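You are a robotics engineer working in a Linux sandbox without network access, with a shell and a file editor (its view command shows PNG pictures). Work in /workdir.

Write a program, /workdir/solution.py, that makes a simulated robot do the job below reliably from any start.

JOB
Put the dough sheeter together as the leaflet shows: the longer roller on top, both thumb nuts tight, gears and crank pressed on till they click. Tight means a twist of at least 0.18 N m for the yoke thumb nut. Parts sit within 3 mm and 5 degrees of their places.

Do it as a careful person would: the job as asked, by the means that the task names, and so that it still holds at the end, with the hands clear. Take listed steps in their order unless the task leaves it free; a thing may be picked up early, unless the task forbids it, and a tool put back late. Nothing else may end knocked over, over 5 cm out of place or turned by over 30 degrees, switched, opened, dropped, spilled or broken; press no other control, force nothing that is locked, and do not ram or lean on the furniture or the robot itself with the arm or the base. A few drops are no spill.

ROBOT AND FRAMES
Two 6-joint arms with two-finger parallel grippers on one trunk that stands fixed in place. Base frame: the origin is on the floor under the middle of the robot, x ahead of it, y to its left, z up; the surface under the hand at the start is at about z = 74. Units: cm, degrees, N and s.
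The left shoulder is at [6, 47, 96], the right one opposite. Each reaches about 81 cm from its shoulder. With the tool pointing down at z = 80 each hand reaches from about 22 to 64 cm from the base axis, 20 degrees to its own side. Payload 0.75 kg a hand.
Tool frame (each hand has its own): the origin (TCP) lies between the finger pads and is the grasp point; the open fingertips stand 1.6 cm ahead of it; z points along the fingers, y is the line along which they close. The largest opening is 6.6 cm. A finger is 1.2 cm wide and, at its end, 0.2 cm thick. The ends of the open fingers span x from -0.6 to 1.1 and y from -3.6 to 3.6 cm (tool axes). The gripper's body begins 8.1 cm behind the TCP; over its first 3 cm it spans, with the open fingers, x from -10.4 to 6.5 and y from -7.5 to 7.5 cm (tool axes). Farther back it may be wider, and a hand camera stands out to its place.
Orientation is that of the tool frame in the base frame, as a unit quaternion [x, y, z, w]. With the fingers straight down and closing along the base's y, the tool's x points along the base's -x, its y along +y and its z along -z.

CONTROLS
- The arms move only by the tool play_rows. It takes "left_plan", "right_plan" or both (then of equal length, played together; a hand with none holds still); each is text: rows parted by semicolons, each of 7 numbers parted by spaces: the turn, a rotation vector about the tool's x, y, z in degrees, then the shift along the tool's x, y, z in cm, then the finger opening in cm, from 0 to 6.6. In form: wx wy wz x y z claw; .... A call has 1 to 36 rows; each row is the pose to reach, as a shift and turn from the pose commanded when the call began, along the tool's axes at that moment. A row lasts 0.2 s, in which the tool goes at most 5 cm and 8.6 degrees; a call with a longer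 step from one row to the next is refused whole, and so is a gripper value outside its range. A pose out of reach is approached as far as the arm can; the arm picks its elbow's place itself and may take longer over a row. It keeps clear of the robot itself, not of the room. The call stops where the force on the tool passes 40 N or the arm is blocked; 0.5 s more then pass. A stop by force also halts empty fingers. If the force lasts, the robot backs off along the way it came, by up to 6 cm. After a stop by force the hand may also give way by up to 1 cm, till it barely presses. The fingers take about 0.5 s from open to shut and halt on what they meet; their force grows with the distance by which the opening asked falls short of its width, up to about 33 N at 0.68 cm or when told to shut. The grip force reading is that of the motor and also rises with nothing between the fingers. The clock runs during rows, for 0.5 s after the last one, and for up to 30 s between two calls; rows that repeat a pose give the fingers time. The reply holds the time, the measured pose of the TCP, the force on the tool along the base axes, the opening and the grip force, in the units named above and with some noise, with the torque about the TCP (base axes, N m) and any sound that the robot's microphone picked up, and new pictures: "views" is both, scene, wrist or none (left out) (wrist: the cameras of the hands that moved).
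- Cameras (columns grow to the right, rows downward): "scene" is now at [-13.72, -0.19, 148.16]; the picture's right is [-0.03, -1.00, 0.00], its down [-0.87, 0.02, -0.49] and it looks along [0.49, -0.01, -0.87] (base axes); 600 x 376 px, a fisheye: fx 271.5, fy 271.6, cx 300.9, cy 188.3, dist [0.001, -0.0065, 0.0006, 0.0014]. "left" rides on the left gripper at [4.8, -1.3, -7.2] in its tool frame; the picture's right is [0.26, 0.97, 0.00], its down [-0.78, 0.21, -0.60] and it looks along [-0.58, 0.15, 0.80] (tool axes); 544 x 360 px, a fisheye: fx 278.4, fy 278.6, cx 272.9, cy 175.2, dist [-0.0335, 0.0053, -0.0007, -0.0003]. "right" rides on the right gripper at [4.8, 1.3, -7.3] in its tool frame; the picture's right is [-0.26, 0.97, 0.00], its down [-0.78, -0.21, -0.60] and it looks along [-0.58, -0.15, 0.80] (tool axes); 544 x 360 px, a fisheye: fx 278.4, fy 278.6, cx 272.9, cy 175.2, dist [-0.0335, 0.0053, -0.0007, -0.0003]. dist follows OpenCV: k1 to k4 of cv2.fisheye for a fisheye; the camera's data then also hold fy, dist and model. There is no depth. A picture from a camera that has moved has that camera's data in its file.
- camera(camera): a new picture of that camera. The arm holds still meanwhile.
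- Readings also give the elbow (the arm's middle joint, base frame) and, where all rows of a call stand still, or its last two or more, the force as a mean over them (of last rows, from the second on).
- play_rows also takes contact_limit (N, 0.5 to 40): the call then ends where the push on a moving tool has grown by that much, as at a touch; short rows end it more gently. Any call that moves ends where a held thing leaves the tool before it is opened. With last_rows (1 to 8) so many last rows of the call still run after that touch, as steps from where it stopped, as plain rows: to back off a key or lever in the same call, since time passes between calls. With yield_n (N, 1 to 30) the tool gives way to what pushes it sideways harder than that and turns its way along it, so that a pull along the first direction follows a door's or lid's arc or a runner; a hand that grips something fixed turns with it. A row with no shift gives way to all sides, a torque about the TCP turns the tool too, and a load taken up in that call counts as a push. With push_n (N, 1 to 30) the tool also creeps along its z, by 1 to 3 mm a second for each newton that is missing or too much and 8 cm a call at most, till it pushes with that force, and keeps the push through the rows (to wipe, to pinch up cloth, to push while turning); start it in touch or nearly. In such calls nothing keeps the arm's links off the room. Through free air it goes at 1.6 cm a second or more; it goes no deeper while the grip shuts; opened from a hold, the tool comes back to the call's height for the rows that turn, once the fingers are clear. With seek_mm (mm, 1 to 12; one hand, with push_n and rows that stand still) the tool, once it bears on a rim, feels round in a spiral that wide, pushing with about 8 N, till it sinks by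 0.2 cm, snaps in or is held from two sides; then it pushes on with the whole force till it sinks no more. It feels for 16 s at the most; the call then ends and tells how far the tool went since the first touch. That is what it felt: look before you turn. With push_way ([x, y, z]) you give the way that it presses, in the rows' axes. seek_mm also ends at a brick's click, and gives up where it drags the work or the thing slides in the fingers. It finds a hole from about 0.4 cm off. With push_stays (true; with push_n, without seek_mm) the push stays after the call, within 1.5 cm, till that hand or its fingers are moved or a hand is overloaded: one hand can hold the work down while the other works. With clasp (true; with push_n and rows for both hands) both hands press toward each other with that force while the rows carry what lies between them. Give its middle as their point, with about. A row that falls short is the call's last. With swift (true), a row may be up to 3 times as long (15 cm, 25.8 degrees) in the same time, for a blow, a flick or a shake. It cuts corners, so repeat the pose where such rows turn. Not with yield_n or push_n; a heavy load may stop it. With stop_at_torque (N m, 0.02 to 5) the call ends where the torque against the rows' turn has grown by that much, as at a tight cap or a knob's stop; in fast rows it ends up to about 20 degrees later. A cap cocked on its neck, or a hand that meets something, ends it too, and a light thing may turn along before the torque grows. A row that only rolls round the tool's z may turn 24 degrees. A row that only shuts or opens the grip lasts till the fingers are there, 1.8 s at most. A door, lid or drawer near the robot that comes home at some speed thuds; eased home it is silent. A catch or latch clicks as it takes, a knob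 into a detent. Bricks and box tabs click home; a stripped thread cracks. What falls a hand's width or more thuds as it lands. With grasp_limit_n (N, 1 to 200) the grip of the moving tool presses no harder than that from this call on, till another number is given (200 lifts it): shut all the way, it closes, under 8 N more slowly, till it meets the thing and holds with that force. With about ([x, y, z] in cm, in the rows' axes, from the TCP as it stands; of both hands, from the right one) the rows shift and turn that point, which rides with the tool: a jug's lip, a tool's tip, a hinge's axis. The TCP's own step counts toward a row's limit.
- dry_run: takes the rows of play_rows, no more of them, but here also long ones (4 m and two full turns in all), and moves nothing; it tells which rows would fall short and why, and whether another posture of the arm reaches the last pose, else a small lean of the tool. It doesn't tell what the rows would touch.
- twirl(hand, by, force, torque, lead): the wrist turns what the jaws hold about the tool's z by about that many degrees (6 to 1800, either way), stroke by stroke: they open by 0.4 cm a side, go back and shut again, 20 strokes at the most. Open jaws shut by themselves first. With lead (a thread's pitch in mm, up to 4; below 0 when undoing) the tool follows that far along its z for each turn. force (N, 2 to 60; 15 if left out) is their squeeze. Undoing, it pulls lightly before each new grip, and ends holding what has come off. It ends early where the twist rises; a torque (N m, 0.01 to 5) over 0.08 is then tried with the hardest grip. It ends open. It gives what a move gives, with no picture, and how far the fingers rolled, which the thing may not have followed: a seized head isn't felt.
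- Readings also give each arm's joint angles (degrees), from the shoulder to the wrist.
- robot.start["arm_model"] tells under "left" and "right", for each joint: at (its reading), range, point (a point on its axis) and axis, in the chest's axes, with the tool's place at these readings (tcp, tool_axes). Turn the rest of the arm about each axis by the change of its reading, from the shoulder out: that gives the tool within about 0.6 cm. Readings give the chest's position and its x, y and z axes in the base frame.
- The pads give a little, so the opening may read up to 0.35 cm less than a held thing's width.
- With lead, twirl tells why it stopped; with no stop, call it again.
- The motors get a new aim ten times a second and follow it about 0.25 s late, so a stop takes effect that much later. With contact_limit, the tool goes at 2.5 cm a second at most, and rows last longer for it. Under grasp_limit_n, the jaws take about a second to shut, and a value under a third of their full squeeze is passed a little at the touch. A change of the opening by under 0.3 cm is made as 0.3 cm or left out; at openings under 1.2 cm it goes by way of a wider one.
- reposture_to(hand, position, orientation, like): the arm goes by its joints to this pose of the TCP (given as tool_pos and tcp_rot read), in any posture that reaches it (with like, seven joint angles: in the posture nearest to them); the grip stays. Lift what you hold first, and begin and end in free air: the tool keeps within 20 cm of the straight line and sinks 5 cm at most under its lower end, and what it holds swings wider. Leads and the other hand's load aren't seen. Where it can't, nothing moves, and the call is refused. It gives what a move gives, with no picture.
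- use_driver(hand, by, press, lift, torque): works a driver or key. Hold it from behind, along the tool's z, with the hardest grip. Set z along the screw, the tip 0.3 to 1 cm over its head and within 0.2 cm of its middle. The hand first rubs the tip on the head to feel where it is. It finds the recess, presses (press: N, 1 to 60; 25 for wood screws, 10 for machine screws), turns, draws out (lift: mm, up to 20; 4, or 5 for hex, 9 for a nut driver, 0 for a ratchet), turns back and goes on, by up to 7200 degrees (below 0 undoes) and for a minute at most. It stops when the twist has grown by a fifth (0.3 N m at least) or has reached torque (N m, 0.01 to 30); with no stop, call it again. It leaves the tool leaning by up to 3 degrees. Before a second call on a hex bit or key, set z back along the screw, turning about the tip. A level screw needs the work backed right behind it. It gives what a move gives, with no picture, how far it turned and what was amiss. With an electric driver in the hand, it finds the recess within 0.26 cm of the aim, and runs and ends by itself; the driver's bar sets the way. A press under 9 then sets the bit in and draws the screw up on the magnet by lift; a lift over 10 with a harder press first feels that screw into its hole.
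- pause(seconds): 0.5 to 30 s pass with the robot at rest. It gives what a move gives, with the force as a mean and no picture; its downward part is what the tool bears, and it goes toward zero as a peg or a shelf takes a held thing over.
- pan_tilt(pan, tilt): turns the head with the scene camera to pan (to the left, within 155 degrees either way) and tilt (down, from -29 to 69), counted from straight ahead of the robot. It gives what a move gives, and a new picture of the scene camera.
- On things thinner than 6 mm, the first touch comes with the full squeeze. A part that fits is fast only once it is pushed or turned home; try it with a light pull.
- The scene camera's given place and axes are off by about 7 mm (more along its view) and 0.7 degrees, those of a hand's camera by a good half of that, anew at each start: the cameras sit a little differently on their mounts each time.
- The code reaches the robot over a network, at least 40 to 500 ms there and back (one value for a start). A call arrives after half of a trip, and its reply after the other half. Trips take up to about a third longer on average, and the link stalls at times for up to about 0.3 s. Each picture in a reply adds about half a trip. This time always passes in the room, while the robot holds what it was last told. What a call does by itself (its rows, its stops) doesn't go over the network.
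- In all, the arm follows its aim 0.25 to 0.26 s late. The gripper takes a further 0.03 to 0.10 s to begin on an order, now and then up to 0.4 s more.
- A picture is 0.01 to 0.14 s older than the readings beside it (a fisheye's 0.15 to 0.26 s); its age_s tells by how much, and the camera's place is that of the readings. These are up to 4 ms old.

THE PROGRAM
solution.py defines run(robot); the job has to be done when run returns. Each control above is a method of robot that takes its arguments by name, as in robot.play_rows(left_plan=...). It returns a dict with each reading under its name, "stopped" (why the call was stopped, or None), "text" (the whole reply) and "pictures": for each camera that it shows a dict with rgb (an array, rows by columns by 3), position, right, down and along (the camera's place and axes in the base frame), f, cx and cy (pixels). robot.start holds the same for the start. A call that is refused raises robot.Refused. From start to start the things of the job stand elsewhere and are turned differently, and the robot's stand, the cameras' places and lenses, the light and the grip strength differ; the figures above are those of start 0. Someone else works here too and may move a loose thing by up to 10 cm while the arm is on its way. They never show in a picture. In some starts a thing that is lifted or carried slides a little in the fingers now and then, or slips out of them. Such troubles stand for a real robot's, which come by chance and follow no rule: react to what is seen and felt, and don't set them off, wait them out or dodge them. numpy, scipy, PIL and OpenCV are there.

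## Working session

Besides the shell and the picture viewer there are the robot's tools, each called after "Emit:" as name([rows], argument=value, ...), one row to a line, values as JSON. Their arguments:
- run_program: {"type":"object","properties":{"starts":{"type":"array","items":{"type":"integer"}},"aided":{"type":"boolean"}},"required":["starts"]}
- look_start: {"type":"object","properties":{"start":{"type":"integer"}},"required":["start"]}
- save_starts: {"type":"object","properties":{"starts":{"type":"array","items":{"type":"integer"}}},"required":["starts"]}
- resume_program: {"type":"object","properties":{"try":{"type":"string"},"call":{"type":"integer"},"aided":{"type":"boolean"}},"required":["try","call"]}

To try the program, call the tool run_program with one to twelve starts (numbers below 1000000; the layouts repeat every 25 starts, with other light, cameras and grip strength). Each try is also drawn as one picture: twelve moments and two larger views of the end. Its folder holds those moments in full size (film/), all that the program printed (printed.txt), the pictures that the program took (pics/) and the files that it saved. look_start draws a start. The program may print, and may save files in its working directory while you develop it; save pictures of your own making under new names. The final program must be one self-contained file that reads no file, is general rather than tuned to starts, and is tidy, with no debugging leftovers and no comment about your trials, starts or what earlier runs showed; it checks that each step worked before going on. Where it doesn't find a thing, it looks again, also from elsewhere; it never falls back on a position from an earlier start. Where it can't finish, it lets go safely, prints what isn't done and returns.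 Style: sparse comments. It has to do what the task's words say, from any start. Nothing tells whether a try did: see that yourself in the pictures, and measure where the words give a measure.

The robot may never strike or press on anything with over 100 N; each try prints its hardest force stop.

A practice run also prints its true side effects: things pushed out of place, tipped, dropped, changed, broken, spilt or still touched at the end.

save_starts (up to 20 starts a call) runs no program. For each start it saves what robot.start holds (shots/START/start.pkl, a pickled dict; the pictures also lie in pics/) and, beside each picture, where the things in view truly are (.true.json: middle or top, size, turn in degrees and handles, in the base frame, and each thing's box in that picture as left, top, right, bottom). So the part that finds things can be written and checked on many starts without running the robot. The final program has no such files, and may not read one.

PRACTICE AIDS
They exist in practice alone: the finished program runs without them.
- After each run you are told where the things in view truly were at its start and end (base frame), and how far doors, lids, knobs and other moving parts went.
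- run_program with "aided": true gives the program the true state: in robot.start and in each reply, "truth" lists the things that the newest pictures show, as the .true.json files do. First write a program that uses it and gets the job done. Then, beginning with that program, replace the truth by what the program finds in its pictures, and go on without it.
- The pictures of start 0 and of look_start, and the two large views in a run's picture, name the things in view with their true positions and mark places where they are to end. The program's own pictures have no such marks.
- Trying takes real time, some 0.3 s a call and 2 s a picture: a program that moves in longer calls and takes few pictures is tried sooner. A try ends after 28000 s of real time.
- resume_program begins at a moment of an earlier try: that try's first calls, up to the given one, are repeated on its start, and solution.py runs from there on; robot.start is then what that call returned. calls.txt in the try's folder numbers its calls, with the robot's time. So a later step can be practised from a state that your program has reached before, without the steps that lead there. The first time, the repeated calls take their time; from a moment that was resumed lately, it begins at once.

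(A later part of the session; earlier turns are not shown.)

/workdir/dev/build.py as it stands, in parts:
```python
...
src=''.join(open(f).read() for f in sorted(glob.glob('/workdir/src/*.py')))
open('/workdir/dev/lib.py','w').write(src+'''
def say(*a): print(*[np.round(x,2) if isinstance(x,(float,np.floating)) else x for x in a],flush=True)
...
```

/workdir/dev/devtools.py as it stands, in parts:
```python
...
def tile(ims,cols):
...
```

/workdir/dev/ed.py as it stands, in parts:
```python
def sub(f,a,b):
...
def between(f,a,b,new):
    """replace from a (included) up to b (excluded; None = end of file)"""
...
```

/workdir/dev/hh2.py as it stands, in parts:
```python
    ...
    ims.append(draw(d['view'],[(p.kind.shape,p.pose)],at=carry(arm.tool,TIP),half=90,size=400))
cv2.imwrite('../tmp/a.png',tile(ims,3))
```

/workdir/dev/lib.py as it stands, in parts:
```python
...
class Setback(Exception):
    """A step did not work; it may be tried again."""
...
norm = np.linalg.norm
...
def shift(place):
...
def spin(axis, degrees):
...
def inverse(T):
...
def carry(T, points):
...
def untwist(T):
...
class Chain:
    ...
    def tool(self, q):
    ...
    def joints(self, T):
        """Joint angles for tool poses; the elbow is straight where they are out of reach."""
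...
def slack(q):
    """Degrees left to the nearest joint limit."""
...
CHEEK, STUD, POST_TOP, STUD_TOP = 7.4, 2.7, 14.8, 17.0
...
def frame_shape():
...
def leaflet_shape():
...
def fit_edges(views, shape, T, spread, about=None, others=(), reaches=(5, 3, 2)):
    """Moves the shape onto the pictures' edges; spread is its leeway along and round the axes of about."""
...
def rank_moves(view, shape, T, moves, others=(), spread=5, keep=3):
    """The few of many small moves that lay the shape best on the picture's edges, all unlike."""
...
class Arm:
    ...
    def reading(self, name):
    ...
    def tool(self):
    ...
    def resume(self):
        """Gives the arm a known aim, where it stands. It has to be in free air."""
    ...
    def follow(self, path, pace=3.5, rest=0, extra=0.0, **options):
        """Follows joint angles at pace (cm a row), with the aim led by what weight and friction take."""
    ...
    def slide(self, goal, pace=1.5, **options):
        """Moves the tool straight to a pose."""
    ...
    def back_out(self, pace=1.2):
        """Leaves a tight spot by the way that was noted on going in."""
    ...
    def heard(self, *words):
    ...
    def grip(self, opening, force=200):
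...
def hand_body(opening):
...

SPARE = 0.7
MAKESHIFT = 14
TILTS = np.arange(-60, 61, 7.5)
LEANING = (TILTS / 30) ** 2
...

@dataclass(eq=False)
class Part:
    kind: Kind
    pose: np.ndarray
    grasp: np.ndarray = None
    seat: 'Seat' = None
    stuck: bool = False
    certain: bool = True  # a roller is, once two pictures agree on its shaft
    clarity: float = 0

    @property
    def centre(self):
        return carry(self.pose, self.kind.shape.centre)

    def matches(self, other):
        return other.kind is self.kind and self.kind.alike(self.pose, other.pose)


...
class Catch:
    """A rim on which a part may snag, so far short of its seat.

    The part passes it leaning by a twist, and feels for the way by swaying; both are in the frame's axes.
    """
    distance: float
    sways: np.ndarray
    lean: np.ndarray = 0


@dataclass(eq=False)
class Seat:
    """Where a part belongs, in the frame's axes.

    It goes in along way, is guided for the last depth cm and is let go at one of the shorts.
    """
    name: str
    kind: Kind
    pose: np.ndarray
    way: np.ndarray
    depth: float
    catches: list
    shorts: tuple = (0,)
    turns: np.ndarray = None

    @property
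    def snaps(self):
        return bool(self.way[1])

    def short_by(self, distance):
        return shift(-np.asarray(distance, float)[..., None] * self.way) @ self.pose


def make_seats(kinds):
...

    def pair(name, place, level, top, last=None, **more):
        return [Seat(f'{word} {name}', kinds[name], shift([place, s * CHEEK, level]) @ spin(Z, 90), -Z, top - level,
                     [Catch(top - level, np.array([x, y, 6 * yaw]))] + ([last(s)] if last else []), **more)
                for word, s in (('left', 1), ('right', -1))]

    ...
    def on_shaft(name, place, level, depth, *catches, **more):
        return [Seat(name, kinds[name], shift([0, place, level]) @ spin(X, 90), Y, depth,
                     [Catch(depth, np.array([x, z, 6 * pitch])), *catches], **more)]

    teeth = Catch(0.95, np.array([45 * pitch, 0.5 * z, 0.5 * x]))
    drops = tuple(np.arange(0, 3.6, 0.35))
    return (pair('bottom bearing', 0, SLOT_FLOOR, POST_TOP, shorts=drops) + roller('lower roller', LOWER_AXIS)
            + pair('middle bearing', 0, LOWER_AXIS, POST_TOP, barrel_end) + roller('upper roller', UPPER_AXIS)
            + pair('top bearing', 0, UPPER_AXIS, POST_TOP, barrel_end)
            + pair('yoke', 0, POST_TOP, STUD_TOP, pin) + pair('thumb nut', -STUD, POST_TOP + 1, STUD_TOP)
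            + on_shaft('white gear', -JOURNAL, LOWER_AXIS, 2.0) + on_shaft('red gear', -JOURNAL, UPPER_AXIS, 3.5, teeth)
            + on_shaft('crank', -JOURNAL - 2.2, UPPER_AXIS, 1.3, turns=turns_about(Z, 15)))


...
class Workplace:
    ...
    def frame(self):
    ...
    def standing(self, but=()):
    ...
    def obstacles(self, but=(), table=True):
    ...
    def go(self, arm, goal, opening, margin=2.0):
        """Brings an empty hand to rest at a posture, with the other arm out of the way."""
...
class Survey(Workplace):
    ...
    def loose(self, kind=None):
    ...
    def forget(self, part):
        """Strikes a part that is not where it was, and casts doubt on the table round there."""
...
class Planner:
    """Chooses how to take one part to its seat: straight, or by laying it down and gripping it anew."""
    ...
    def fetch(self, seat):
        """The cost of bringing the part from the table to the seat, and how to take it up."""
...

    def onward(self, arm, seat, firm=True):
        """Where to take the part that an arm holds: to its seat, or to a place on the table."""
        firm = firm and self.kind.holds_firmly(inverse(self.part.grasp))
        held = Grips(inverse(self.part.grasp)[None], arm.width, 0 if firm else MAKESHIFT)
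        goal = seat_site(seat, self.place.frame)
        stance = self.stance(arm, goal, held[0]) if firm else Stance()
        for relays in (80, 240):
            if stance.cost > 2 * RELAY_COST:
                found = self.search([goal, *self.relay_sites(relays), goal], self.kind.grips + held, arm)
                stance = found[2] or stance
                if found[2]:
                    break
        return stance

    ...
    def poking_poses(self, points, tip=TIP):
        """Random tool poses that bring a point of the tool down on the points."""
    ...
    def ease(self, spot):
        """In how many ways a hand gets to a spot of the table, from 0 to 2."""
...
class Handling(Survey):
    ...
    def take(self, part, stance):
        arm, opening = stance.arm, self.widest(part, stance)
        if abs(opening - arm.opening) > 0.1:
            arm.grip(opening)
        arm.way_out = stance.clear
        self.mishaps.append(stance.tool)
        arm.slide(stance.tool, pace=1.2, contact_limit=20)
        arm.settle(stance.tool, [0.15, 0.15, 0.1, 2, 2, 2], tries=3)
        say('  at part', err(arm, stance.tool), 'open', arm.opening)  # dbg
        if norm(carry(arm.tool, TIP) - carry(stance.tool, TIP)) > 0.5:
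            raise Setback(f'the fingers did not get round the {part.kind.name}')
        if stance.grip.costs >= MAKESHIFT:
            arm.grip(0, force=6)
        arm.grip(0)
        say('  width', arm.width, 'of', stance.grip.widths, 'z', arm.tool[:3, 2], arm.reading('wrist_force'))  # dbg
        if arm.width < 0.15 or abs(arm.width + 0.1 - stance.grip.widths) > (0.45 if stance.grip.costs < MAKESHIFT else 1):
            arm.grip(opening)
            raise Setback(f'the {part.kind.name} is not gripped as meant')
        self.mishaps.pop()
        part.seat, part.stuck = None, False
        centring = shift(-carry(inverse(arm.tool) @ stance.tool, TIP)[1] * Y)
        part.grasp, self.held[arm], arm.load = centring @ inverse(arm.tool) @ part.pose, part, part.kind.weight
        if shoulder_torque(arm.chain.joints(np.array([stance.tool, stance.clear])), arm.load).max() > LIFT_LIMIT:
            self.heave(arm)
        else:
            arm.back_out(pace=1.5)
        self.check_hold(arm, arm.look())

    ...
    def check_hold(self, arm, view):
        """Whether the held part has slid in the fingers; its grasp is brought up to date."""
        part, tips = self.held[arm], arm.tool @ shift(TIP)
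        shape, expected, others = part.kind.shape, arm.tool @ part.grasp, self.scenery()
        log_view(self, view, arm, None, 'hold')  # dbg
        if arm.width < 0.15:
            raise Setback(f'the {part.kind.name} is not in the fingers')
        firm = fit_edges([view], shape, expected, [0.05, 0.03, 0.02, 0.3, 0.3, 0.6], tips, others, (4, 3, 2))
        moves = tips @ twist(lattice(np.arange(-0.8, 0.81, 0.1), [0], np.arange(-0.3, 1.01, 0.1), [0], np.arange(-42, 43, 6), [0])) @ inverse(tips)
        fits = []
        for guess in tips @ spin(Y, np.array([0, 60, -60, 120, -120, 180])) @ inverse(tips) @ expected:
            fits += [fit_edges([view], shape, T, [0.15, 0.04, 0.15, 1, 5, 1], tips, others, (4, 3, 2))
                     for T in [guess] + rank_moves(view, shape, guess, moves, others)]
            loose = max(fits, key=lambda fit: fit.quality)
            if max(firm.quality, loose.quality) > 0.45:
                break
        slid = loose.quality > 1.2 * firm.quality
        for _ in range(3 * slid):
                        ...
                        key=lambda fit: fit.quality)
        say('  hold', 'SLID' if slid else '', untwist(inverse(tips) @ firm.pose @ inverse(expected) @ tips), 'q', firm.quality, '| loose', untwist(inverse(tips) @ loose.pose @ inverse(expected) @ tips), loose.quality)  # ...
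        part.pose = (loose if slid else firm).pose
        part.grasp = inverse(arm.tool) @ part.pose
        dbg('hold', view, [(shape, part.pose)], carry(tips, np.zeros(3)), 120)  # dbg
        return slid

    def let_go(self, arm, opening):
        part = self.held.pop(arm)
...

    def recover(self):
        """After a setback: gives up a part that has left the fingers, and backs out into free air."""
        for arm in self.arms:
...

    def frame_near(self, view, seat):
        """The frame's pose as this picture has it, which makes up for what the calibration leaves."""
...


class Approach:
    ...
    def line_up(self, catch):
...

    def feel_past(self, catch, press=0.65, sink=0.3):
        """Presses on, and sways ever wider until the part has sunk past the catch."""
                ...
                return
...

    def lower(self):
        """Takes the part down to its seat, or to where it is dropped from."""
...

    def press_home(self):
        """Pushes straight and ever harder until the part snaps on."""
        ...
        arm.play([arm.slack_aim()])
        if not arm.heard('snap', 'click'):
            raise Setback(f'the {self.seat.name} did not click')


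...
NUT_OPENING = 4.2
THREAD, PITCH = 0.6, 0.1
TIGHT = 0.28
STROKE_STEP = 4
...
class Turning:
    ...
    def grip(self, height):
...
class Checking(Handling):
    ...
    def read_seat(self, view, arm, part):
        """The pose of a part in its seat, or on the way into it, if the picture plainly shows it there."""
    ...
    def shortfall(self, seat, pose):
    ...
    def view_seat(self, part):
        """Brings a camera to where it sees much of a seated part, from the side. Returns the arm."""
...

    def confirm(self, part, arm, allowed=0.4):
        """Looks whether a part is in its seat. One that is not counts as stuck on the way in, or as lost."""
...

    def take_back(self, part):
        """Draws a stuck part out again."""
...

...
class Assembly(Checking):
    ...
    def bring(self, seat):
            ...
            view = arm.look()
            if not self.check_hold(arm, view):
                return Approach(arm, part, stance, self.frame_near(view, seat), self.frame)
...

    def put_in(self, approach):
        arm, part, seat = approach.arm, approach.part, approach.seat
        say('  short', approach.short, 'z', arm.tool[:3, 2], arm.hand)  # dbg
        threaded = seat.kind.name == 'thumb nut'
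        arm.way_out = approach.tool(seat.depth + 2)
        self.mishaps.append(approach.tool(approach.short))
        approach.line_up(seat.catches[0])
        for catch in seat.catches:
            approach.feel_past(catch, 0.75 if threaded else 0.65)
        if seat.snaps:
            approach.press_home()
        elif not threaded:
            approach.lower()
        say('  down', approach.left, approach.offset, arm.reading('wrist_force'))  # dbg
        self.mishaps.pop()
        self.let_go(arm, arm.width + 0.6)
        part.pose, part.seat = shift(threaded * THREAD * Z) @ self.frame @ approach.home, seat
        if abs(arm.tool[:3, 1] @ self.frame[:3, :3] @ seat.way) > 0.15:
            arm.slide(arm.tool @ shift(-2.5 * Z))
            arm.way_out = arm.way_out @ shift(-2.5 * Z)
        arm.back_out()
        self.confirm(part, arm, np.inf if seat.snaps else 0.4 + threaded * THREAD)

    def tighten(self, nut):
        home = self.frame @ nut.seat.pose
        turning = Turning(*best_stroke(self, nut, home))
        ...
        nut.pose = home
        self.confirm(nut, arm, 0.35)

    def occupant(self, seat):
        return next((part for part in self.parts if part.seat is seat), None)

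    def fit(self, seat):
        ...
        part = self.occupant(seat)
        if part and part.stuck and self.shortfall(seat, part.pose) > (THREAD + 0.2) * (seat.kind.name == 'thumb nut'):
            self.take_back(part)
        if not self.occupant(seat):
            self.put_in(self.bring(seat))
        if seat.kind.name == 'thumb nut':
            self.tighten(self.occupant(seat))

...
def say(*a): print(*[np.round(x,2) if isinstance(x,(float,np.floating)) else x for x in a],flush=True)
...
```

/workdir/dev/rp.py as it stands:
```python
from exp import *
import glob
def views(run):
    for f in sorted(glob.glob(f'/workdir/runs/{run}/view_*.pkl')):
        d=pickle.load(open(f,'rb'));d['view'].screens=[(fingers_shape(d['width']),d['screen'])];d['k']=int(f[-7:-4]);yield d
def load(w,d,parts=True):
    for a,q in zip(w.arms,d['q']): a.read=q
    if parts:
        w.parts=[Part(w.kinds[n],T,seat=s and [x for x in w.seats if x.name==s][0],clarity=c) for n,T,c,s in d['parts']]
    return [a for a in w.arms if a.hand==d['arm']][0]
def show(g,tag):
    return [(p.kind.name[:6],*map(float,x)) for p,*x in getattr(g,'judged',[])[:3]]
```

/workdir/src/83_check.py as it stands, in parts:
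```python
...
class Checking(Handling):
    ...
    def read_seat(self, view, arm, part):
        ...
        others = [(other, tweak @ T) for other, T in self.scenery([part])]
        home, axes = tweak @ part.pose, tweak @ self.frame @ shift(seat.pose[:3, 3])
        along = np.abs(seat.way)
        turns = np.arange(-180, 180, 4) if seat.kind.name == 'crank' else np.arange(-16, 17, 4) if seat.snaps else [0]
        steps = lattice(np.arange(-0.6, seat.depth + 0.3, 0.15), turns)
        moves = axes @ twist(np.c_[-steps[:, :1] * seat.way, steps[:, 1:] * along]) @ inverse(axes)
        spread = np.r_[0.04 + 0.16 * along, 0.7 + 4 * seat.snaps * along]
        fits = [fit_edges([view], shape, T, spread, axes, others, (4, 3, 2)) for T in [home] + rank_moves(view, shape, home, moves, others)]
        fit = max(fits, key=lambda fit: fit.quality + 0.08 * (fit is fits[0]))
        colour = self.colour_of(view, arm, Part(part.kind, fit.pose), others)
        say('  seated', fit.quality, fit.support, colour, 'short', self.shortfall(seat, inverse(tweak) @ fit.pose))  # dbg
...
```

View /workdir/tmp/a.png

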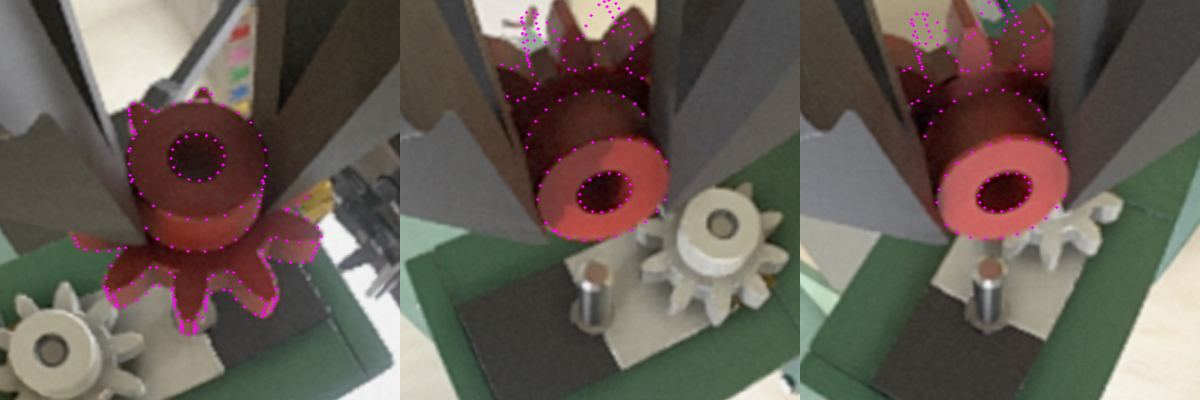

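```bash
cd /workdir && cat > /tmp/e2.py <<'E'
import sys; sys.path.insert(0,'/workdir/dev')
from ed import *
# hold
sub('80_handle.py',"""        part.pose = (loose if slid else firm).pose
        part.grasp = inverse(arm.tool) @ part.pose
""","""        part.pose, part.steady = (loose.pose, loose.quality > 0.52) if slid else (firm.pose, firm.quality > 0.35)
        part.grasp = inverse(arm.tool) @ part.pose
""")
sub('80_handle.py','''        """Whether the held part has slid in the fingers; its grasp is brought up to date."""''','''        """Whether the held part still sits in the fingers as it did; its grasp is brought up to date."""''')
sub('80_handle.py',"""        return slid

""","""        return part.steady and not slid

""")
sub('85_job.py',"if not self.check_hold(arm, view):","if self.check_hold(arm, view):")
sub('72_plan.py','def onward(self, arm, seat, firm=True):','def onward(self, arm, seat):')
sub('72_plan.py','firm = firm and self.kind','firm = self.part.steady and self.kind')
sub('60_kinds.py',"""    stuck: bool = False
""","""    clicked: bool = False
    steady: bool = True  # the pictures show plainly how it sits in the fingers
""")
# catches
between('60_kinds.py','    The part passes it leaning by a twist','@dataclass(eq=False)\nclass Seat','''    The part passes it leaning by a twist, and feels for the way by swaying; both are in the frame's axes.
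    Pressed so far beyond the rim, it has passed once it has sunk by sink.
    """
    distance: float
    sways: np.ndarray
    lean: np.ndarray = 0
    press: float = 0.65
    sink: float = 0.3


''')
sub('60_kinds.py',"""    def pair(name, place, level, top, last=None, **more):""","""    def pair(name, place, level, top, last=None, press=0.65, **more):""")
sub('60_kinds.py',"[Catch(top - level, np.array([x, y, 6 * yaw]))]","[Catch(top - level, np.array([x, y, 6 * yaw]), press=press)]")
sub('60_kinds.py',"pair('thumb nut', -STUD, POST_TOP + 1, STUD_TOP)","pair('thumb nut', -STUD, POST_TOP + 1, STUD_TOP, press=0.75)")
sub('60_kinds.py',"[Catch(depth, np.array([x, z, 6 * pitch])), *catches]","[Catch(depth, np.array([x, z, 6 * pitch]), press=0.82, sink=0.5), *catches]")
between('80_handle.py','    def feel_past(','    def lower(self)','''    def snags(self, catch):
        say('  feel', catch.distance, 'left', self.left, self.offset, self.arm.reading('wrist_force'))  # dbg
        return self.left > catch.distance - catch.sink

    def feel_past(self, catch):
        """Presses on. A part that snags is swayed, then drawn back and offered anew a little to one side."""
        turn = np.radians(np.arange(0, 361, 30))
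        circle = np.c_[np.cos(turn), np.sin(turn), np.sin(2 * turn)] @ catch.sways
        for aside in [np.zeros(6), *0.17 * circle[[6, 0, 3, 9]]]:
            lean = catch.lean + aside
            if aside.any() or self.left > catch.distance + 0.8:
                self.arm.slide(self.tool(catch.distance + 0.3, lean), pace=0.8, rest=int(aside.any()))
            self.arm.slide(self.tool(catch.distance - catch.press, lean), pace=0.35)
            drift = (self.offset - lean)[:3] * (self.seat.way == 0)
            lean[:3] -= np.clip(drift, -0.3, 0.3)
            for radius in (0.1, 0.18, 0.26)[:2 if aside.any() else 3]:
                if not self.snags(catch):
                    return
                if norm(drift) < 0.55:
                    self.arm.follow(self.arm.chain.joints(self.tool(catch.distance - catch.press, lean + radius * circle)), pace=0.14)
            if not self.snags(catch):
                return
            if norm(drift) > 1:
                break
        raise Setback(f'the {self.seat.name} does not go in')

''')
sub('80_handle.py',"""        if not arm.heard('snap', 'click'):
            raise Setback(f'the {self.seat.name} did not click')""","""        self.part.clicked = arm.heard('snap', 'click')
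        if not self.part.clicked:
            raise Setback(f'the {self.seat.name} did not click')""")
sub('80_handle.py',"        part.seat, part.stuck = None, False\n","        part.seat, part.clicked = None, False\n")
between('80_handle.py','    def recover(self):','    def frame_near','''    def give_up(self, arm):
        """Opens the hand. A part that was entering its seat is looked for there first, any other on the table."""
        part = self.held[arm]
        self.let_go(arm, arm.width + 0.6 + 2 * (arm.width < 0.15))
        if part.seat:
            part.pose = part.home
        else:
            self.forget(part)

    def recover(self):
        """After a setback: backs out into free air. A hand that stays caught lets go."""
        for arm in self.arms:
            for attempt in range(4):
                if arm in self.held and (arm.width < 0.15 or attempt == 2):
                    self.give_up(arm)
                if arm.way_out is None:
                    break
                try:
                    arm.back_out()
                except Setback:
                    arm.resume()
            arm.way_out = None
        for part in self.held.values():
            part.seat = None

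''')
sub('60_kinds.py',"""    seat: 'Seat' = None
""","""    seat: 'Seat' = None
    home: np.ndarray = None  # its pose once it is down in that seat
""")
between('85_job.py','    def put_in(','    def tighten','''    def put_in(self, approach):
        arm, part, seat = approach.arm, approach.part, approach.seat
        say('  short', approach.short, 'z', arm.tool[:3, 2], arm.hand)  # dbg
        part.seat, part.home = seat, shift(seat.thread * Z) @ self.frame @ approach.home
        arm.way_out = approach.tool(seat.depth + 2)
        self.mishaps.append(approach.tool(approach.short))
        approach.line_up(seat.catches[0])
        for catch in seat.catches:
            approach.feel_past(catch)
        if seat.snaps:
            approach.press_home()
        elif not seat.thread:
            approach.lower()
        say('  down', approach.left, approach.offset, arm.reading('wrist_force'))  # dbg
        self.mishaps.pop()
        self.let_go(arm, arm.width + 0.6)
        part.pose = part.home
        if abs(arm.tool[:3, 1] @ self.frame[:3, :3] @ seat.way) > 0.15:
            arm.way_out = arm.way_out @ shift(-2.5 * Z)
            arm.slide(arm.tool @ shift(-2.5 * Z))
        arm.back_out()
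        if not self.seated(part, arm):
            raise Setback(f'the {seat.name} is not down in its seat')

''')
sub('85_job.py',"""        self.confirm(nut, arm, 0.35)
""","""        if not self.seated(nut, arm, thread=0):
            raise Setback(f'the {nut.seat.name} is not down on its yoke')
""")
sub('85_job.py',"for part in self.parts if part.seat is seat), None)","for part in self.standing() if part.seat is seat), None)")
sub('85_job.py',"""        if part and part.stuck and self.shortfall(seat, part.pose) > (THREAD + 0.2) * (seat.kind.name == 'thumb nut'):
""","""        if part and not self.seated(part):
""")
sub('85_job.py',"        if seat.kind.name == 'thumb nut':\n            self.tighten","        if seat.thread:\n            self.tighten")
between('83_check.py','    def confirm(','    def take_back','''    def seated(self, part, arm=None, thread=1):
        """Looks whether a part is down in its seat, a nut but for its thread. One that is not there at all is lost."""
        seat, stuck = part.seat, []
        for look in range(5):
            arm = arm if arm and not look else self.view_seat(part)
            pose = self.read_seat(arm.look(), arm, part)
            if pose is None:
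                continue
            if part.clicked or (self.shortfall(seat, pose) < 0.38 + thread * seat.thread and not seat.snaps):
                part.pose = part.pose @ spin(Z, seat.snaps * untwist(inverse(part.pose) @ pose)[5])
                return True
            stuck.append(pose)
            if len(stuck) == 2:
                part.pose = pose
                return False
        self.forget(part)
        raise Setback(f'the {seat.name} is not in its seat')

''')
sub('60_kinds.py',"""    turns: np.ndarray = None

""","""    turns: np.ndarray = None
    thread: float = 0

""")
sub('60_kinds.py',"STUD_TOP, press=0.75)","STUD_TOP, press=0.75, thread=THREAD)")
sub('60_kinds.py',"SPARE = 0.7\n","SPARE = 0.7\nTHREAD, PITCH = 0.6, 0.1\n")
sub('82_nuts.py',"THREAD, PITCH = 0.6, 0.1\n","")
sub('60_kinds.py',"    It goes in along way, is guided for the last depth cm and is let go at one of the shorts.","    It goes in along way, is guided for the last depth cm and is let go at one of the shorts, or on its thread.")
E
python /tmp/e2.py && python dev/build.py && grep -n "stuck\|confirm" src/*.py; cd dev; python -m pyflakes lib.py 2>/dev/null | head
```

```text
2682 lines
src/83_check.py:63:        seat, stuck = part.seat, []
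src/83_check.py:72:            stuck.append(pose)
src/83_check.py:73:            if len(stuck) == 2:
src/83_check.py:80:        """Draws a stuck part out again."""
src/83_check.py:87:            raise Setback(f'the {seat.name} is stuck out of reach')
```

```bash
cd /workdir && cat > /tmp/e3.py <<'E'
import sys; sys.path.insert(0,'/workdir/dev')
from ed import *
sub('80_handle.py',"arm.width + 0.6 + 2 * (arm.width < 0.15))","arm.width + 0.6)")
sub('83_check.py',"home, axes = tweak @ part.pose, tweak @","axes = tweak @")
sub('83_check.py',"np.arange(-0.6, seat.depth + 0.3, 0.15)","np.arange(-0.75, seat.depth + 0.3, 0.15)")
sub('83_check.py',"""        fits = [fit_edges([view], shape, T, spread, axes, others, (4, 3, 2)) for T in [home] + rank_moves(view, shape, home, moves, others)]
""","""        fits = [fit_edges([view], shape, T, spread, axes, others, (4, 3, 2))
                for T in [tweak @ part.pose] + rank_moves(view, shape, tweak @ part.home, moves, others)]
""")
E
python /tmp/e3.py && python dev/build.py && cat dev/p1.py dev/h3.py dev/h4.py; sed -n 1,176p src/10_space.py | sed -n '/class Chain/,$p'
```

```text
2683 lines
from exp import *
lib.say=lambda *a:None
LY=pickle.load(open('/workdir/tmp/layouts.pkl','rb'))
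w=resume('030_start2/ck_s0.pkl',None);w.doubt[:]=0;w.top[:]=True;w.top[:2]=False;w.top[:,np.abs(CELLS[0,:,1])>58]=False;w.mishaps=[]
only=sys.argv[2] if len(sys.argv)>2 else ''
q=np.array([13.2,68.4,30.1,14.7,77.7,-110]);print(shoulder_torque(q,.3),w.arms[0].chain.weight_torques(q,.3)[1])
for s in eval(sys.argv[1]):
    F=LY[s][0];w.calibration.frame=F;w.parts=true_parts(LY[s][1],w.kinds);w.leaflet=F@shift([31,0,0])
    line=[];t=time.time()
    for seat in w.seats:
        c=[p for p in w.parts if p.kind is seat.kind and p.seat is None]
        if not c:
            w.parts.append(Part(seat.kind,F@seat.pose,seat=seat));line.append('--');continue
        p=max(c,key=lambda p:p.centre[1]) if 'left' in seat.name else c[0]
        if only in seat.name:
          t1=time.time()
          cost,a,b=Planner(w,p).fetch(seat);arm=a and a.arm;site=b and b.site
          tq=lambda x:shoulder_torque(arm.chain.joints(np.array([x.tool,x.clear])),p.kind.weight).max()
          line.append('NONE' if arm is None else f"{arm.hand[0]}{'' if site.seat else '*'}{cost:.0f}"+(f'[{tq(a):.1f},{tq(b):.1f}]' if max(tq(a),tq(b))>10.5 else '')+(f'({time.time()-t1:.0f}s)' if time.time()-t1>3 else ''))
        p.pose=F@seat.pose;p.seat=seat
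    print(s,F[:2,3].round(),' '.join(line),round(time.time()-t),flush=True)
from rp import *
rng=np.random.default_rng(0)
w=resume('032_start4/ck_s7.pkl',None);p=max(w.loose(w.kinds['top bearing']),key=lambda p:p.centre[0]);ob=w.obstacles(but=[p]);B=w.bulk(but=[p])
print(p.pose.round(2))
for arm in w.arms:
  for op in (0.0,3.0,6.6):
    n=600000
    pts=carry(p.pose,p.kind.outline[rng.integers(len(p.kind.outline),size=n)]);pts[:,2]=np.maximum(pts[:,2],74.3)
    T=shift(pts)@spin(Z,rng.uniform(0,360,n))@spin(Y,180-rng.uniform(30,85,n))@spin(Z,rng.uniform(0,360,n))@shift(-TIP+rng.choice([-1,1],(n,1))*(op/2+.1)*Y)
    q=arm.chain.joints(T);ok=slack(q-arm.offsets)>.3;T,q,pts=T[ok][:12000],q[ok][:12000],pts[ok][:12000]
    if not len(T): print(arm.hand,op,'unreachable');continue
    g=ob.gap(arm.chain,hand_body(op),q,1.0);j=np.argsort(-g)[:4]
    print(arm.hand,ok.sum(),'open',op,'free',(g>0.1).sum(),(g>-0.4).sum())
    for k in j[:3]:
        which=np.argmin([Obstacles([b]).gap(arm.chain,hand_body(op),q[k],1.0)[0] for b in B])
        print('   ',round(g[k],2),(pts[k]-p.centre).round(1),T[k,:3,2].round(2),T[k,:3,1].round(2),q[k].round(),which)
    f=g>.1
    if f.any(): print('   range',(pts[f]-p.centre).min(0),(pts[f]-p.centre).max(0))
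from rp import *
rng=np.random.default_rng(0)
w=resume('032_start4/ck_s7.pkl',None);p=max(w.loose(w.kinds['top bearing']),key=lambda p:p.centre[0]);ob=w.obstacles(but=[p]);B=w.bulk(but=[p])
arm=w.arms[1]
for op in (0.0,3.0,6.6):
    n=600000
    pts=carry(p.pose,p.kind.outline[rng.integers(len(p.kind.outline),size=n)]);pts[:,2]=np.maximum(pts[:,2],74.3)
    T=shift(pts)@spin(Z,rng.uniform(0,360,n))@spin(Y,180-rng.uniform(30,85,n))@spin(Z,rng.uniform(0,360,n))@shift(-TIP+rng.choice([-1,1],(n,1))*(op/2+.1)*Y)
    q=arm.chain.joints(T);ok=slack(q-arm.offsets)>.3;T,q,pts=T[ok],q[ok],pts[ok]
    el=arm.chain.links(q)[2];d=ob.nearest(carry(el,np.linspace(0,30,31)[:,None]*Z));sp=d.min(1);at=d.argmin(1)
    k=sp>2.5;T,q,pts,sp,at=T[k],q[k],pts[k],sp[k],at[k]
    g=ob.hand_gap(hand_body(op),T,1.)
    print('open',op,ok.sum(),k.sum(),[(r,((sp>r)&(g>.1)).sum(),((sp>r)&(g>-.3)).sum()) for r in (2.5,3,3.5,4,4.3)])
    for k in np.argsort(-np.minimum(g,sp-3.3))[:4]: print('   ',round(g[k],2),round(sp[k],2),at[k],(pts[k]-p.centre).round(1),T[k,:3,2].round(2),T[k,:3,1].round(2),q[k].round())
class Chain:
    side: int
    base: np.ndarray

    def links(self, q):
        """Frames of the six joints and of the tool."""
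        q = np.asarray(q, float)
        s = self.side
        waist = self.base @ spin(Z, s * q[..., 0])
        upper = waist @ spin(Y, q[..., 1])
        elbow = upper @ shift(UPPER_ARM) @ spin(Y, q[..., 2])
        roll = elbow @ shift(FOREARM * Z) @ spin(Z, s * q[..., 3])
        pitch = roll @ spin(Y, q[..., 4])
        turn = pitch @ spin(Z, s * q[..., 5])
        return waist, upper, elbow, roll, pitch, turn, turn @ shift(HAND * Z)

    def tool(self, q):
        return self.links(q)[-1]

    def joints(self, T):
        """Joint angles for tool poses; the elbow is straight where they are out of reach."""
        T = inverse(self.base) @ T
        d = carry(T, -HAND * Z)
        upper, lead = norm(UPPER_ARM), np.arctan2(UPPER_ARM[0], UPPER_ARM[2])
        cos = np.clip(((d * d).sum(-1) - upper ** 2 - FOREARM ** 2) / (2 * upper * FOREARM), -1, 1)
        bend = np.arccos(cos)
        lean = (np.arctan2(np.hypot(d[..., 0], d[..., 1]), d[..., 2])
                - np.arctan2(FOREARM * np.sin(bend), upper + FOREARM * cos))
        waist, q2, q3 = np.degrees([np.arctan2(d[..., 1], d[..., 0]), lean - lead, bend + lead])
        M = inverse(spin(Z, waist) @ spin(Y, q2 + q3)) @ T
        roll, pitch, turn = np.degrees([np.arctan2(M[..., 1, 2], M[..., 0, 2]),
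                                        np.arccos(np.clip(M[..., 2, 2], -1, 1)),
                                        np.arctan2(M[..., 2, 1], -M[..., 2, 0])])
        return np.stack([self.side * waist, q2, q3, self.side * roll, pitch, self.side * turn], -1)

    def jacobian(self, q):
        """Shift and turn of the tool, along the base axes, for a degree of each joint."""
        *frames, tool = self.links(q)
        axes = np.array([f[:3, :3] @ a for f, a in
                         zip(frames, (self.side * Z, Y, Y, self.side * Z, Y, self.side * Z))])
        levers = tool[:3, 3] - np.array([f[:3, 3] for f in frames])
        return np.c_[np.radians(np.cross(axes, levers)), axes].T

    def weight_torques(self, q, load=0.0):
        """Torque of the arm's weight, and of a load in kg, on each joint (N m)."""
        *frames, tool = self.links(q)
        masses = ((0.8, carry(frames[1], 0.65 * UPPER_ARM), 2), (0.7, carry(frames[2], 16.5 * Z), 3),
                  (0.9, carry(tool, -0.7 * X - 10.5 * Z), 6), (load, tool[..., :3, 3], 6))
        torques = np.zeros(np.shape(q))
        for j, axis in enumerate((self.side * Z, Y, Y, self.side * Z, Y, self.side * Z)):
            about = frames[j][..., :3, :3] @ axis
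            for mass, at, last in masses:
                if j < last:
                    lever = (at - frames[j][..., :3, 3]) / 100
                    torques[..., j] += (np.cross(lever, -9.81 * mass * Z) * about).sum(-1)
        return torques


def shoulder_torque(q, load):
    """The shoulder's share of Chain.weight_torques, in closed form."""
    _, q2, q3, q4, q5, _ = np.radians(np.moveaxis(q, -1, 0))
    elbow, forearm = UPPER_ARM[0] * np.cos(q2) + UPPER_ARM[2] * np.sin(q2), np.sin(q2 + q3)
    hand = forearm * np.cos(q5) + np.cos(q2 + q3) * np.sin(q5) * np.cos(q4)
    return 0.0981 * ((2.12 + load) * elbow + (38.55 + FOREARM * load) * forearm + (8.5 + HAND * load) * hand)


def slack(q):
    """Degrees left to the nearest joint limit."""
    return np.minimum(q - LOWEST, HIGHEST - q).min(-1)


def travel(a, b):
    """Rough time of a joint move, in seconds."""
    return (np.abs(a - b) / [25, 25, 30, 40, 40, 50]).max(-1) + (np.abs(a - b) / 300).sum(-1)
```

```bash
cd /workdir/dev && (python p1.py 'range(0,25,2)' > ../tmp/a.txt 2>&1 & python p1.py 'range(1,25,2)' > ../tmp/b.txt 2>&1; wait); cat ../tmp/a.txt ../tmp/b.txt | sed 's/([0-9]*s)//g' | sort -n | cut -c1-170
```

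```text
0 [41. -4.] l4 l*15 l5 l7 r0 l5 l0 l*19 r2 r0 r1 r1 r0 r0 r*49 7
1 [57. -4.] l3 r2 l*23[10.5,10.3] l3 r1 l*34[11.3,10.1] l3 l*29 r*16 -- r2 r1 r0 r0 r6 10
2 [39. -2.] l4 r3 l3 l0 l*19 l3 l0 r0 r4 r1 r1 r0 r0 r0 r1 6
3 [52.  1.] NONE r5 l7[9.3,10.6] l1 r1 l10[10.8,10.7] l1 l*14 l1 r2 r3 r1 r0 r0 r0 9
4 [51. -5.] l2 r2 l*17[10.8,10.2] l2 r3 l*29[11.5,10.2] l2 -- r4 r0 r2 r0 r0 r1 r2[10.6,8.3] 10
5 [ 46. -11.] l3 r3 l*19[10.8,10.9] l3 r0 l*20[10.9,8.6] l3 r0 r2 r0 r0 r0 r0 r0 r*32 15
6 [40. 12.] l2 l2 l2 l*19 l0 l2 l1 l0 r*13 r2 l1 r1 r0 r0 r0 4
7 [39. 18.] l3 -- l2 l0 l0 l2 l0 l1 r*15 l1 l0 l0 r0 r0 r2 4
8 [45.  1.] l2 r4 l3 l0 l5 l12[11.3,10.1] l0 l*29 r*13 -- r3 r0 r0 r0 r1 11
9 [40. -1.] l2 r2 l3 l1 l*13 l3 l0 l8 r5 r0 r1 r0 r0 r0 r1 4
10 [45.  6.] l2 r3 l2 l0 l2 l2 l0 l6 r*13 r1 r3 r1 r0 r0 r0 3
11 [34.  6.] l*21 l*22 l2 l0 r1 l2 l*18 l1 l*40 r0 r2 r0 r0 r0 r0 10
11.856702688193954 11.845291073288088
11.856702688193954 11.845291073288088
12 [40. -4.] l4 r2 l5 l0 l*13 l5 l1 r1 r2 r0 r1 r1 r0 r0 r1 5
13 [50.  1.] l2 r5 l6 l*18 l*36 l6[10.1,10.6] l1 r9 r*14 r1 l1 r0 r0 r0 r3 5
14 [45.  4.] l4 r2 l2 l0 l3 l2 l2 l3 r*34 -- r3 r0 r0 r0 r0 3
15 [38.  1.] l3 r2 l2 l0 l3 l2 l0 l3 r11 r0 r1 r0 r0 r0 r*28 2
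16 [45.  5.] l2 l5 l2 l*18 l3 l2 l0 r2 r*14 -- r3 r0 r0 r0 r0 3
17 [ 39. -11.] r5 r5 l20[8.6,11.3] r0 l*21 l15[9.8,11.1] l2 r1 r*35 r0 r0 r0 r0 r0 r3 14
18 [ 50. -10.] l11 r2 l*16[10.6,10.2] r8 r4 l*25[11.4,9.8] l4 l*18 r2 r0 r1 r2 r0 r0 -- 13
19 [ 40. -11.] l2 l*16 l17[8.8,11.4] l7 r2 l15[10.1,11.1] l2 r0 r0 r0 r0 r0 r2 r0 r2 12
20 [40.  0.] l2 l8 l2 l3 r2 l2 l1 l4 r*14 r0 r1 r0 r0 r0 r3 4
21 [ 40. -19.] r3 r3 l*16 r0 -- l*17 l*13 r0 r0 r0 r0 r0 r0 r0 r1 15
22 [39. -0.] l2 -- l2 l0 r0 l2 l0 r6 r4 r0 r1 r0 r0 r0 r1 3
23 [ 46. -15.] r2 r2 l*16 l*13 l*13 l*22[11.1,10.0] r5 l*43 r1 r0 r0 r0 r0 r0 r1 14
24 [39.  9.] l3 l4 l2 l0 l0 l2 l0 l0 l*45 r1 l3 r0 r0 r0 r0 6
```

```bash
cd /workdir/dev && ls ../runs | grep -E "_start(7|22|16)$" | tr '\n' ' '; cat > h5.py <<'E'
from rp import *
lib.say=lambda *a:None
CASES=(('032_start4','s7','top bearing',(64,-2)),('032_start8','s9','yoke',(61,-2)),('035_start24','s9','yoke',(54,7)),('035_start23','s7','top bearing',(64,-1)),('030_start3','s1','bottom bearing',(60,9)),('035_start0','s14','crank',(57,-8)),('034_start14','s2','yoke',(64,5)),('034_start18','s1','crank',(64,-12)),('034_start18','s1','top bearing',(61,3)),('032_start21','s4','middle bearing',(55,-15)),('032_start17','s9','yoke',(23,-13)),('035_start11','s7','yoke',(24,4)),('032_start1','s2','yoke',(67,-14)),('035_start13','s4','middle bearing',(60,12)))
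def case(k):
    run,ck,name,at=CASES[k]
    w=resume(f'{run}/ck_{ck}.pkl',None);c=w.loose(w.kinds[name]);w.mishaps=[]
    return w,min(c,key=lambda p:norm(p.centre[:2]-at))
if __name__=='__main__':
  for k in eval(sys.argv[1]):
    w,p=case(k);t=time.time();pl=Planner(w,p);seat=[s for s in w.seats if s.kind is p.kind][-1]
    cost,a,b=pl.fetch(seat)
    print(k,CASES[k][0],p.kind.name,p.centre.round(1),'frame',w.frame[:2,3].round(),'yaw',round(untwist(p.pose)[5]),'ease',round(pl.ease(p.centre),3),'cost',round(cost),a and (a.arm.hand,round(float(a.grip.costs)),round(a.cost),a.tool[:3,2].round(1)),round(time.time()-t),'s',flush=True)
E
(python h5.py 'range(0,14,2)' > ../tmp/a.txt 2>&1 & python h5.py 'range(1,14,2)' > ../tmp/b.txt 2>&1; wait); cat ../tmp/a.txt ../tmp/b.txt | sort -n
```

```text
034_start16 034_start22 034_start7                                                                                                                                                              ~~~~~^^^^^^
                                                                                                                                                             ~~~~~^^^^^^
    print(k,CASES[k][0],p.kind.name,p.centre.round(1),'frame',w.frame[:2,3].round(),'yaw',round(untwist(p.pose)[5]),'ease',round(pl.ease(p.centre),3),'cost',round(cost),a and (a.arm.hand,round(float(a.grip.costs)),round(a.cost),a.tool[:3,2].round(1)),round(time.time()-t),'s',flush=True)
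    print(k,CASES[k][0],p.kind.name,p.centre.round(1),'frame',w.frame[:2,3].round(),'yaw',round(untwist(p.pose)[5]),'ease',round(pl.ease(p.centre),3),'cost',round(cost),a and (a.arm.hand,round(float(a.grip.costs)),round(a.cost),a.tool[:3,2].round(1)),round(time.time()-t),'s',flush=True)
  File "/workdir/dev/h5.py", line 12, in <module>
  File "/workdir/dev/h5.py", line 12, in <module>
OverflowError: cannot convert float infinity to integer
OverflowError: cannot convert float infinity to integer
Traceback (most recent call last):
Traceback (most recent call last):
1 032_start8 yoke [60.7 -2.  74.5] frame [45. -1.] yaw 10 ease 0.0 cost 44 ('right', 29, 2, array([ 0.3,  0.7, -0.6])) 2 s
3 035_start23 top bearing [64.1 -1.1 75.7] frame [ 45. -15.] yaw 5 ease 0.0 cost 46 ('left', 30, 4, array([ 0.6, -0.5, -0.7])) 0 s
5 035_start0 crank [57.2 -8.3 75. ] frame [40. -5.] yaw 27 ease 0.032 cost 44 ('right', 25, 7, array([ 0.2,  0.4, -0.9])) 3 s
```

```bash
cd /workdir/dev && sed -i "s/'cost',round(cost)/'cost',np.round(cost)/" h5.py && (python h5.py 'range(0,14,2)' > ../tmp/a.txt 2>&1 & python h5.py 'range(1,14,2)' > ../tmp/b.txt 2>&1; wait); cat ../tmp/a.txt ../tmp/b.txt | sort -n; tail -5 ../runs/034_start{7,22,16}/printed.txt | cut -c1-150
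```

```text
0 032_start4 top bearing [64.  -2.  75.7] frame [51. -5.] yaw 45 ease 0.0 cost inf None 2 s
1 032_start8 yoke [60.7 -2.  74.5] frame [45. -1.] yaw 10 ease 0.0 cost 44.0 ('right', 29, 2, array([ 0.3,  0.7, -0.6])) 2 s
2 035_start24 yoke [54.4  7.5 74.5] frame [40. 10.] yaw 34 ease 0.0 cost inf None 4 s
3 035_start23 top bearing [64.1 -1.1 75.7] frame [ 45. -15.] yaw 5 ease 0.0 cost 46.0 ('left', 30, 4, array([ 0.6, -0.5, -0.7])) 0 s
4 030_start3 bottom bearing [60.5  8.8 74.7] frame [50.  0.] yaw 63 ease 0.013 cost 52.0 ('left', 27, 4, array([ 0.1, -0.7, -0.7])) 1 s
5 035_start0 crank [57.2 -8.3 75. ] frame [40. -5.] yaw 27 ease 0.032 cost 44.0 ('right', 25, 7, array([ 0.2,  0.4, -0.9])) 4 s
6 034_start14 yoke [63.5  4.8 74.5] frame [45.  5.] yaw 7 ease 0.001 cost inf None 1 s
7 034_start18 crank [ 64.5 -12.   75. ] frame [ 50. -10.] yaw 112 ease 0.0 cost inf None 2 s
8 034_start18 top bearing [61.3  3.1 75.7] frame [ 50. -10.] yaw 134 ease 0.005 cost 37.0 ('left', 17, 7, array([ 0.4, -0.4, -0.8])) 1 s
9 032_start21 middle bearing [ 54.8 -14.9  75.9] frame [ 40. -20.] yaw 123 ease 0.0 cost 40.0 ('right', 19, 8, array([-0.3,  0.6, -0.8])) 2 s
10 032_start17 yoke [ 23.2 -13.1  74.5] frame [ 40. -10.] yaw 169 ease 0.11 cost 35.0 ('right', 22, 0, array([-0.3, -0.6, -0.7])) 2 s
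11 035_start11 yoke [24.1  3.5 74.5] frame [35.  5.] yaw 168 ease 0.029 cost 38.0 ('right', 21, 4, array([-0.1, -0.1, -1. ])) 1 s
12 032_start1 yoke [ 66.9 -14.4  74.5] frame [54. -5.] yaw 131 ease 0.009 cost 36.0 ('right', 20, 3, array([ 0.4,  0.5, -0.8])) 0 s
13 035_start13 middle bearing [60.8 11.5 75.9] frame [50. -0.] yaw 74 ease 0.029 cost 35.0 ('left', 20, 2, array([ 0.1, -0.6, -0.8])) 1 stail: option used in invalid context -- 5
```

```bash
cd /workdir/dev && cat > h6.py <<'E'
from h5 import *
import matplotlib;matplotlib.use('Agg');import matplotlib.pyplot as plt
ks=eval(sys.argv[1]);fig,ax=plt.subplots(1,len(ks),figsize=(5*len(ks),6))
for a,k in zip(np.atleast_1d(ax),ks):
    w,p=case(k);pl=Planner(w,p);rng=w.rng
    for arm,col in zip(w.arms,'br'):
      for op in (0.0,6.6):
        n=150000
        pts=np.c_[p.centre[:2]+rng.uniform(-14,14,(n,2)),np.full(n,74.5)]
        T=pl.poking_poses(pts,TIP+rng.choice([-1,1],(n,1))*op/2*Y)
        q=arm.chain.joints(T);ok=slack(q-arm.offsets)>1.2;T,q,pts=T[ok],q[ok],pts[ok]
        # keep the rarest cells first
        cell=(pts[:,0]//1.5*1000+pts[:,1]//1.5);o=np.argsort(cell,kind='stable');rank=np.arange(len(o))-np.searchsorted(cell[o],cell[o]);keep=o[rank<25]
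        q,pts=q[keep],pts[keep]
        g=pl.obstacles.gap(arm.chain,hand_body(op),q,.2)>.1
        a.plot(-pts[g,1],pts[g,0],col+('.' if op else '+'),ms=3,alpha=.4)
    for o in w.standing():
        P=carry(o.pose,o.kind.outline);a.plot(-P[:,1],P[:,0],'g.' if o is p else 'k.',ms=1.5)
    P=carry(w.frame,w.frame_shape.points);a.plot(-P[:,1],P[:,0],'k.',ms=.5)
    P=carry(w.leaflet,leaflet_shape().points);a.plot(-P[:,1],P[:,0],'y.',ms=1)
    a.set_xlim(-p.centre[1]-16,-p.centre[1]+16);a.set_ylim(p.centre[0]-22,p.centre[0]+16);a.set_aspect(1);a.set_title(f'{k} {CASES[k][0]} {p.kind.name}')
plt.tight_layout();plt.savefig('../tmp/a.png',dpi=75)
E
time python h6.py 0,6,7,1
```

```text
Traceback (most recent call last):
  File "/workdir/dev/h6.py", line 2, in <module>
    import matplotlib;matplotlib.use('Agg');import matplotlib.pyplot as plt
    ^^^^^^^^^^^^^^^^^
ModuleNotFoundError: No module named 'matplotlib'

real	0m0.673s
user	0m0.687s
sys	0m0.059s
```

View /workdir/tmp/a.png

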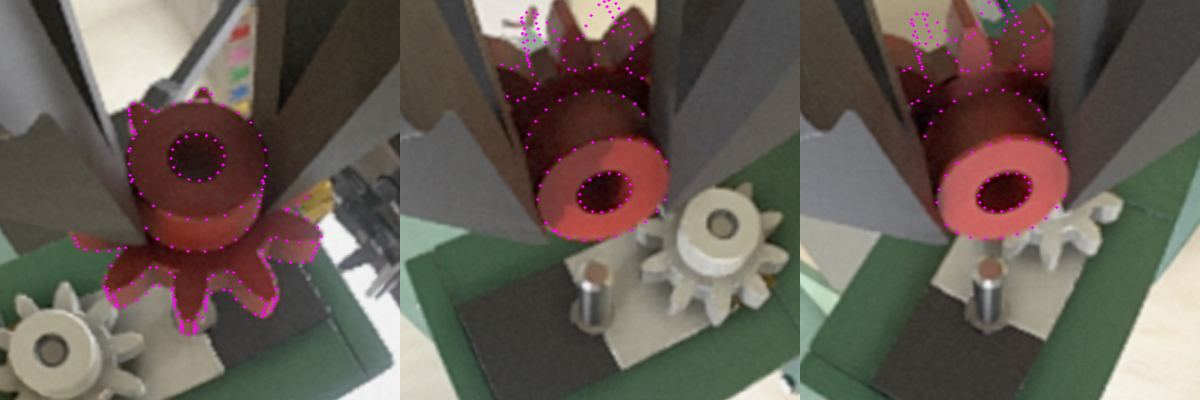

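```bash
cd /workdir/dev && cat > h6.py <<'E'
from h5 import *
class Map:
    def __init__(s,w,p,sc=12):
        s.im=np.full((40*sc,34*sc,3),255,np.uint8);s.c=p.centre;s.sc=sc;s.w,s.p=w,p
    def dots(s,P,col,r=1):
        for x,y in np.asarray(P)[:,:2]: cv2.circle(s.im,(int((s.c[1]+17-y)*s.sc),int((s.c[0]+16-x)*s.sc)),r,col,-1)
    def scene(s,title):
        w=s.w
        for o in w.standing(): s.dots(carry(o.pose,o.kind.outline),(0,150,0) if o is s.p else (0,0,0))
        s.dots(carry(w.frame,w.frame_shape.points),(90,90,90),0);s.dots(carry(w.leaflet,leaflet_shape().points),(0,180,180))
        cv2.putText(s.im,title,(5,15),0,.5,(0,0,0));cv2.rectangle(s.im,(0,0),s.im.shape[1::-1],(0,0,0));return s.im
if __name__=='__main__':
  ims=[]
  for k in eval(sys.argv[1]):
    w,p=case(k);pl=Planner(w,p);rng=w.rng;m=Map(w,p)
    for arm,cols in zip(w.arms,(((255,120,0),(255,210,160)),((0,0,255),(170,170,255)))):
      for op,col in zip((6.6,0.0),cols[::-1]):
        n=150000
        pts=np.c_[p.centre[:2]+rng.uniform(-16,16,(n,2)),np.full(n,74.5)]
        T=pl.poking_poses(pts,TIP+rng.choice([-1,1],(n,1))*op/2*Y)
        q=arm.chain.joints(T);ok=slack(q-arm.offsets)>1.2;T,q,pts=T[ok],q[ok],pts[ok]
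        cell=(pts[:,0]//1.5*1000+pts[:,1]//1.5);o=np.argsort(cell,kind='stable');rank=np.arange(len(o))-np.searchsorted(cell[o],cell[o]);keep=o[rank<25]
        q,pts=q[keep],pts[keep]
        g=pl.obstacles.gap(arm.chain,hand_body(op),q,.2)>.1
        m.dots(pts[g],col,2)
    ims.append(m.scene(f'{k} {CASES[k][0]} {p.kind.name}'))
  cv2.imwrite('../tmp/a.png',tile(ims,4))
E
time python h6.py 0,6,7,1
```

```text
real	1m32.535s
user	1m26.829s
sys	0m2.138s
```

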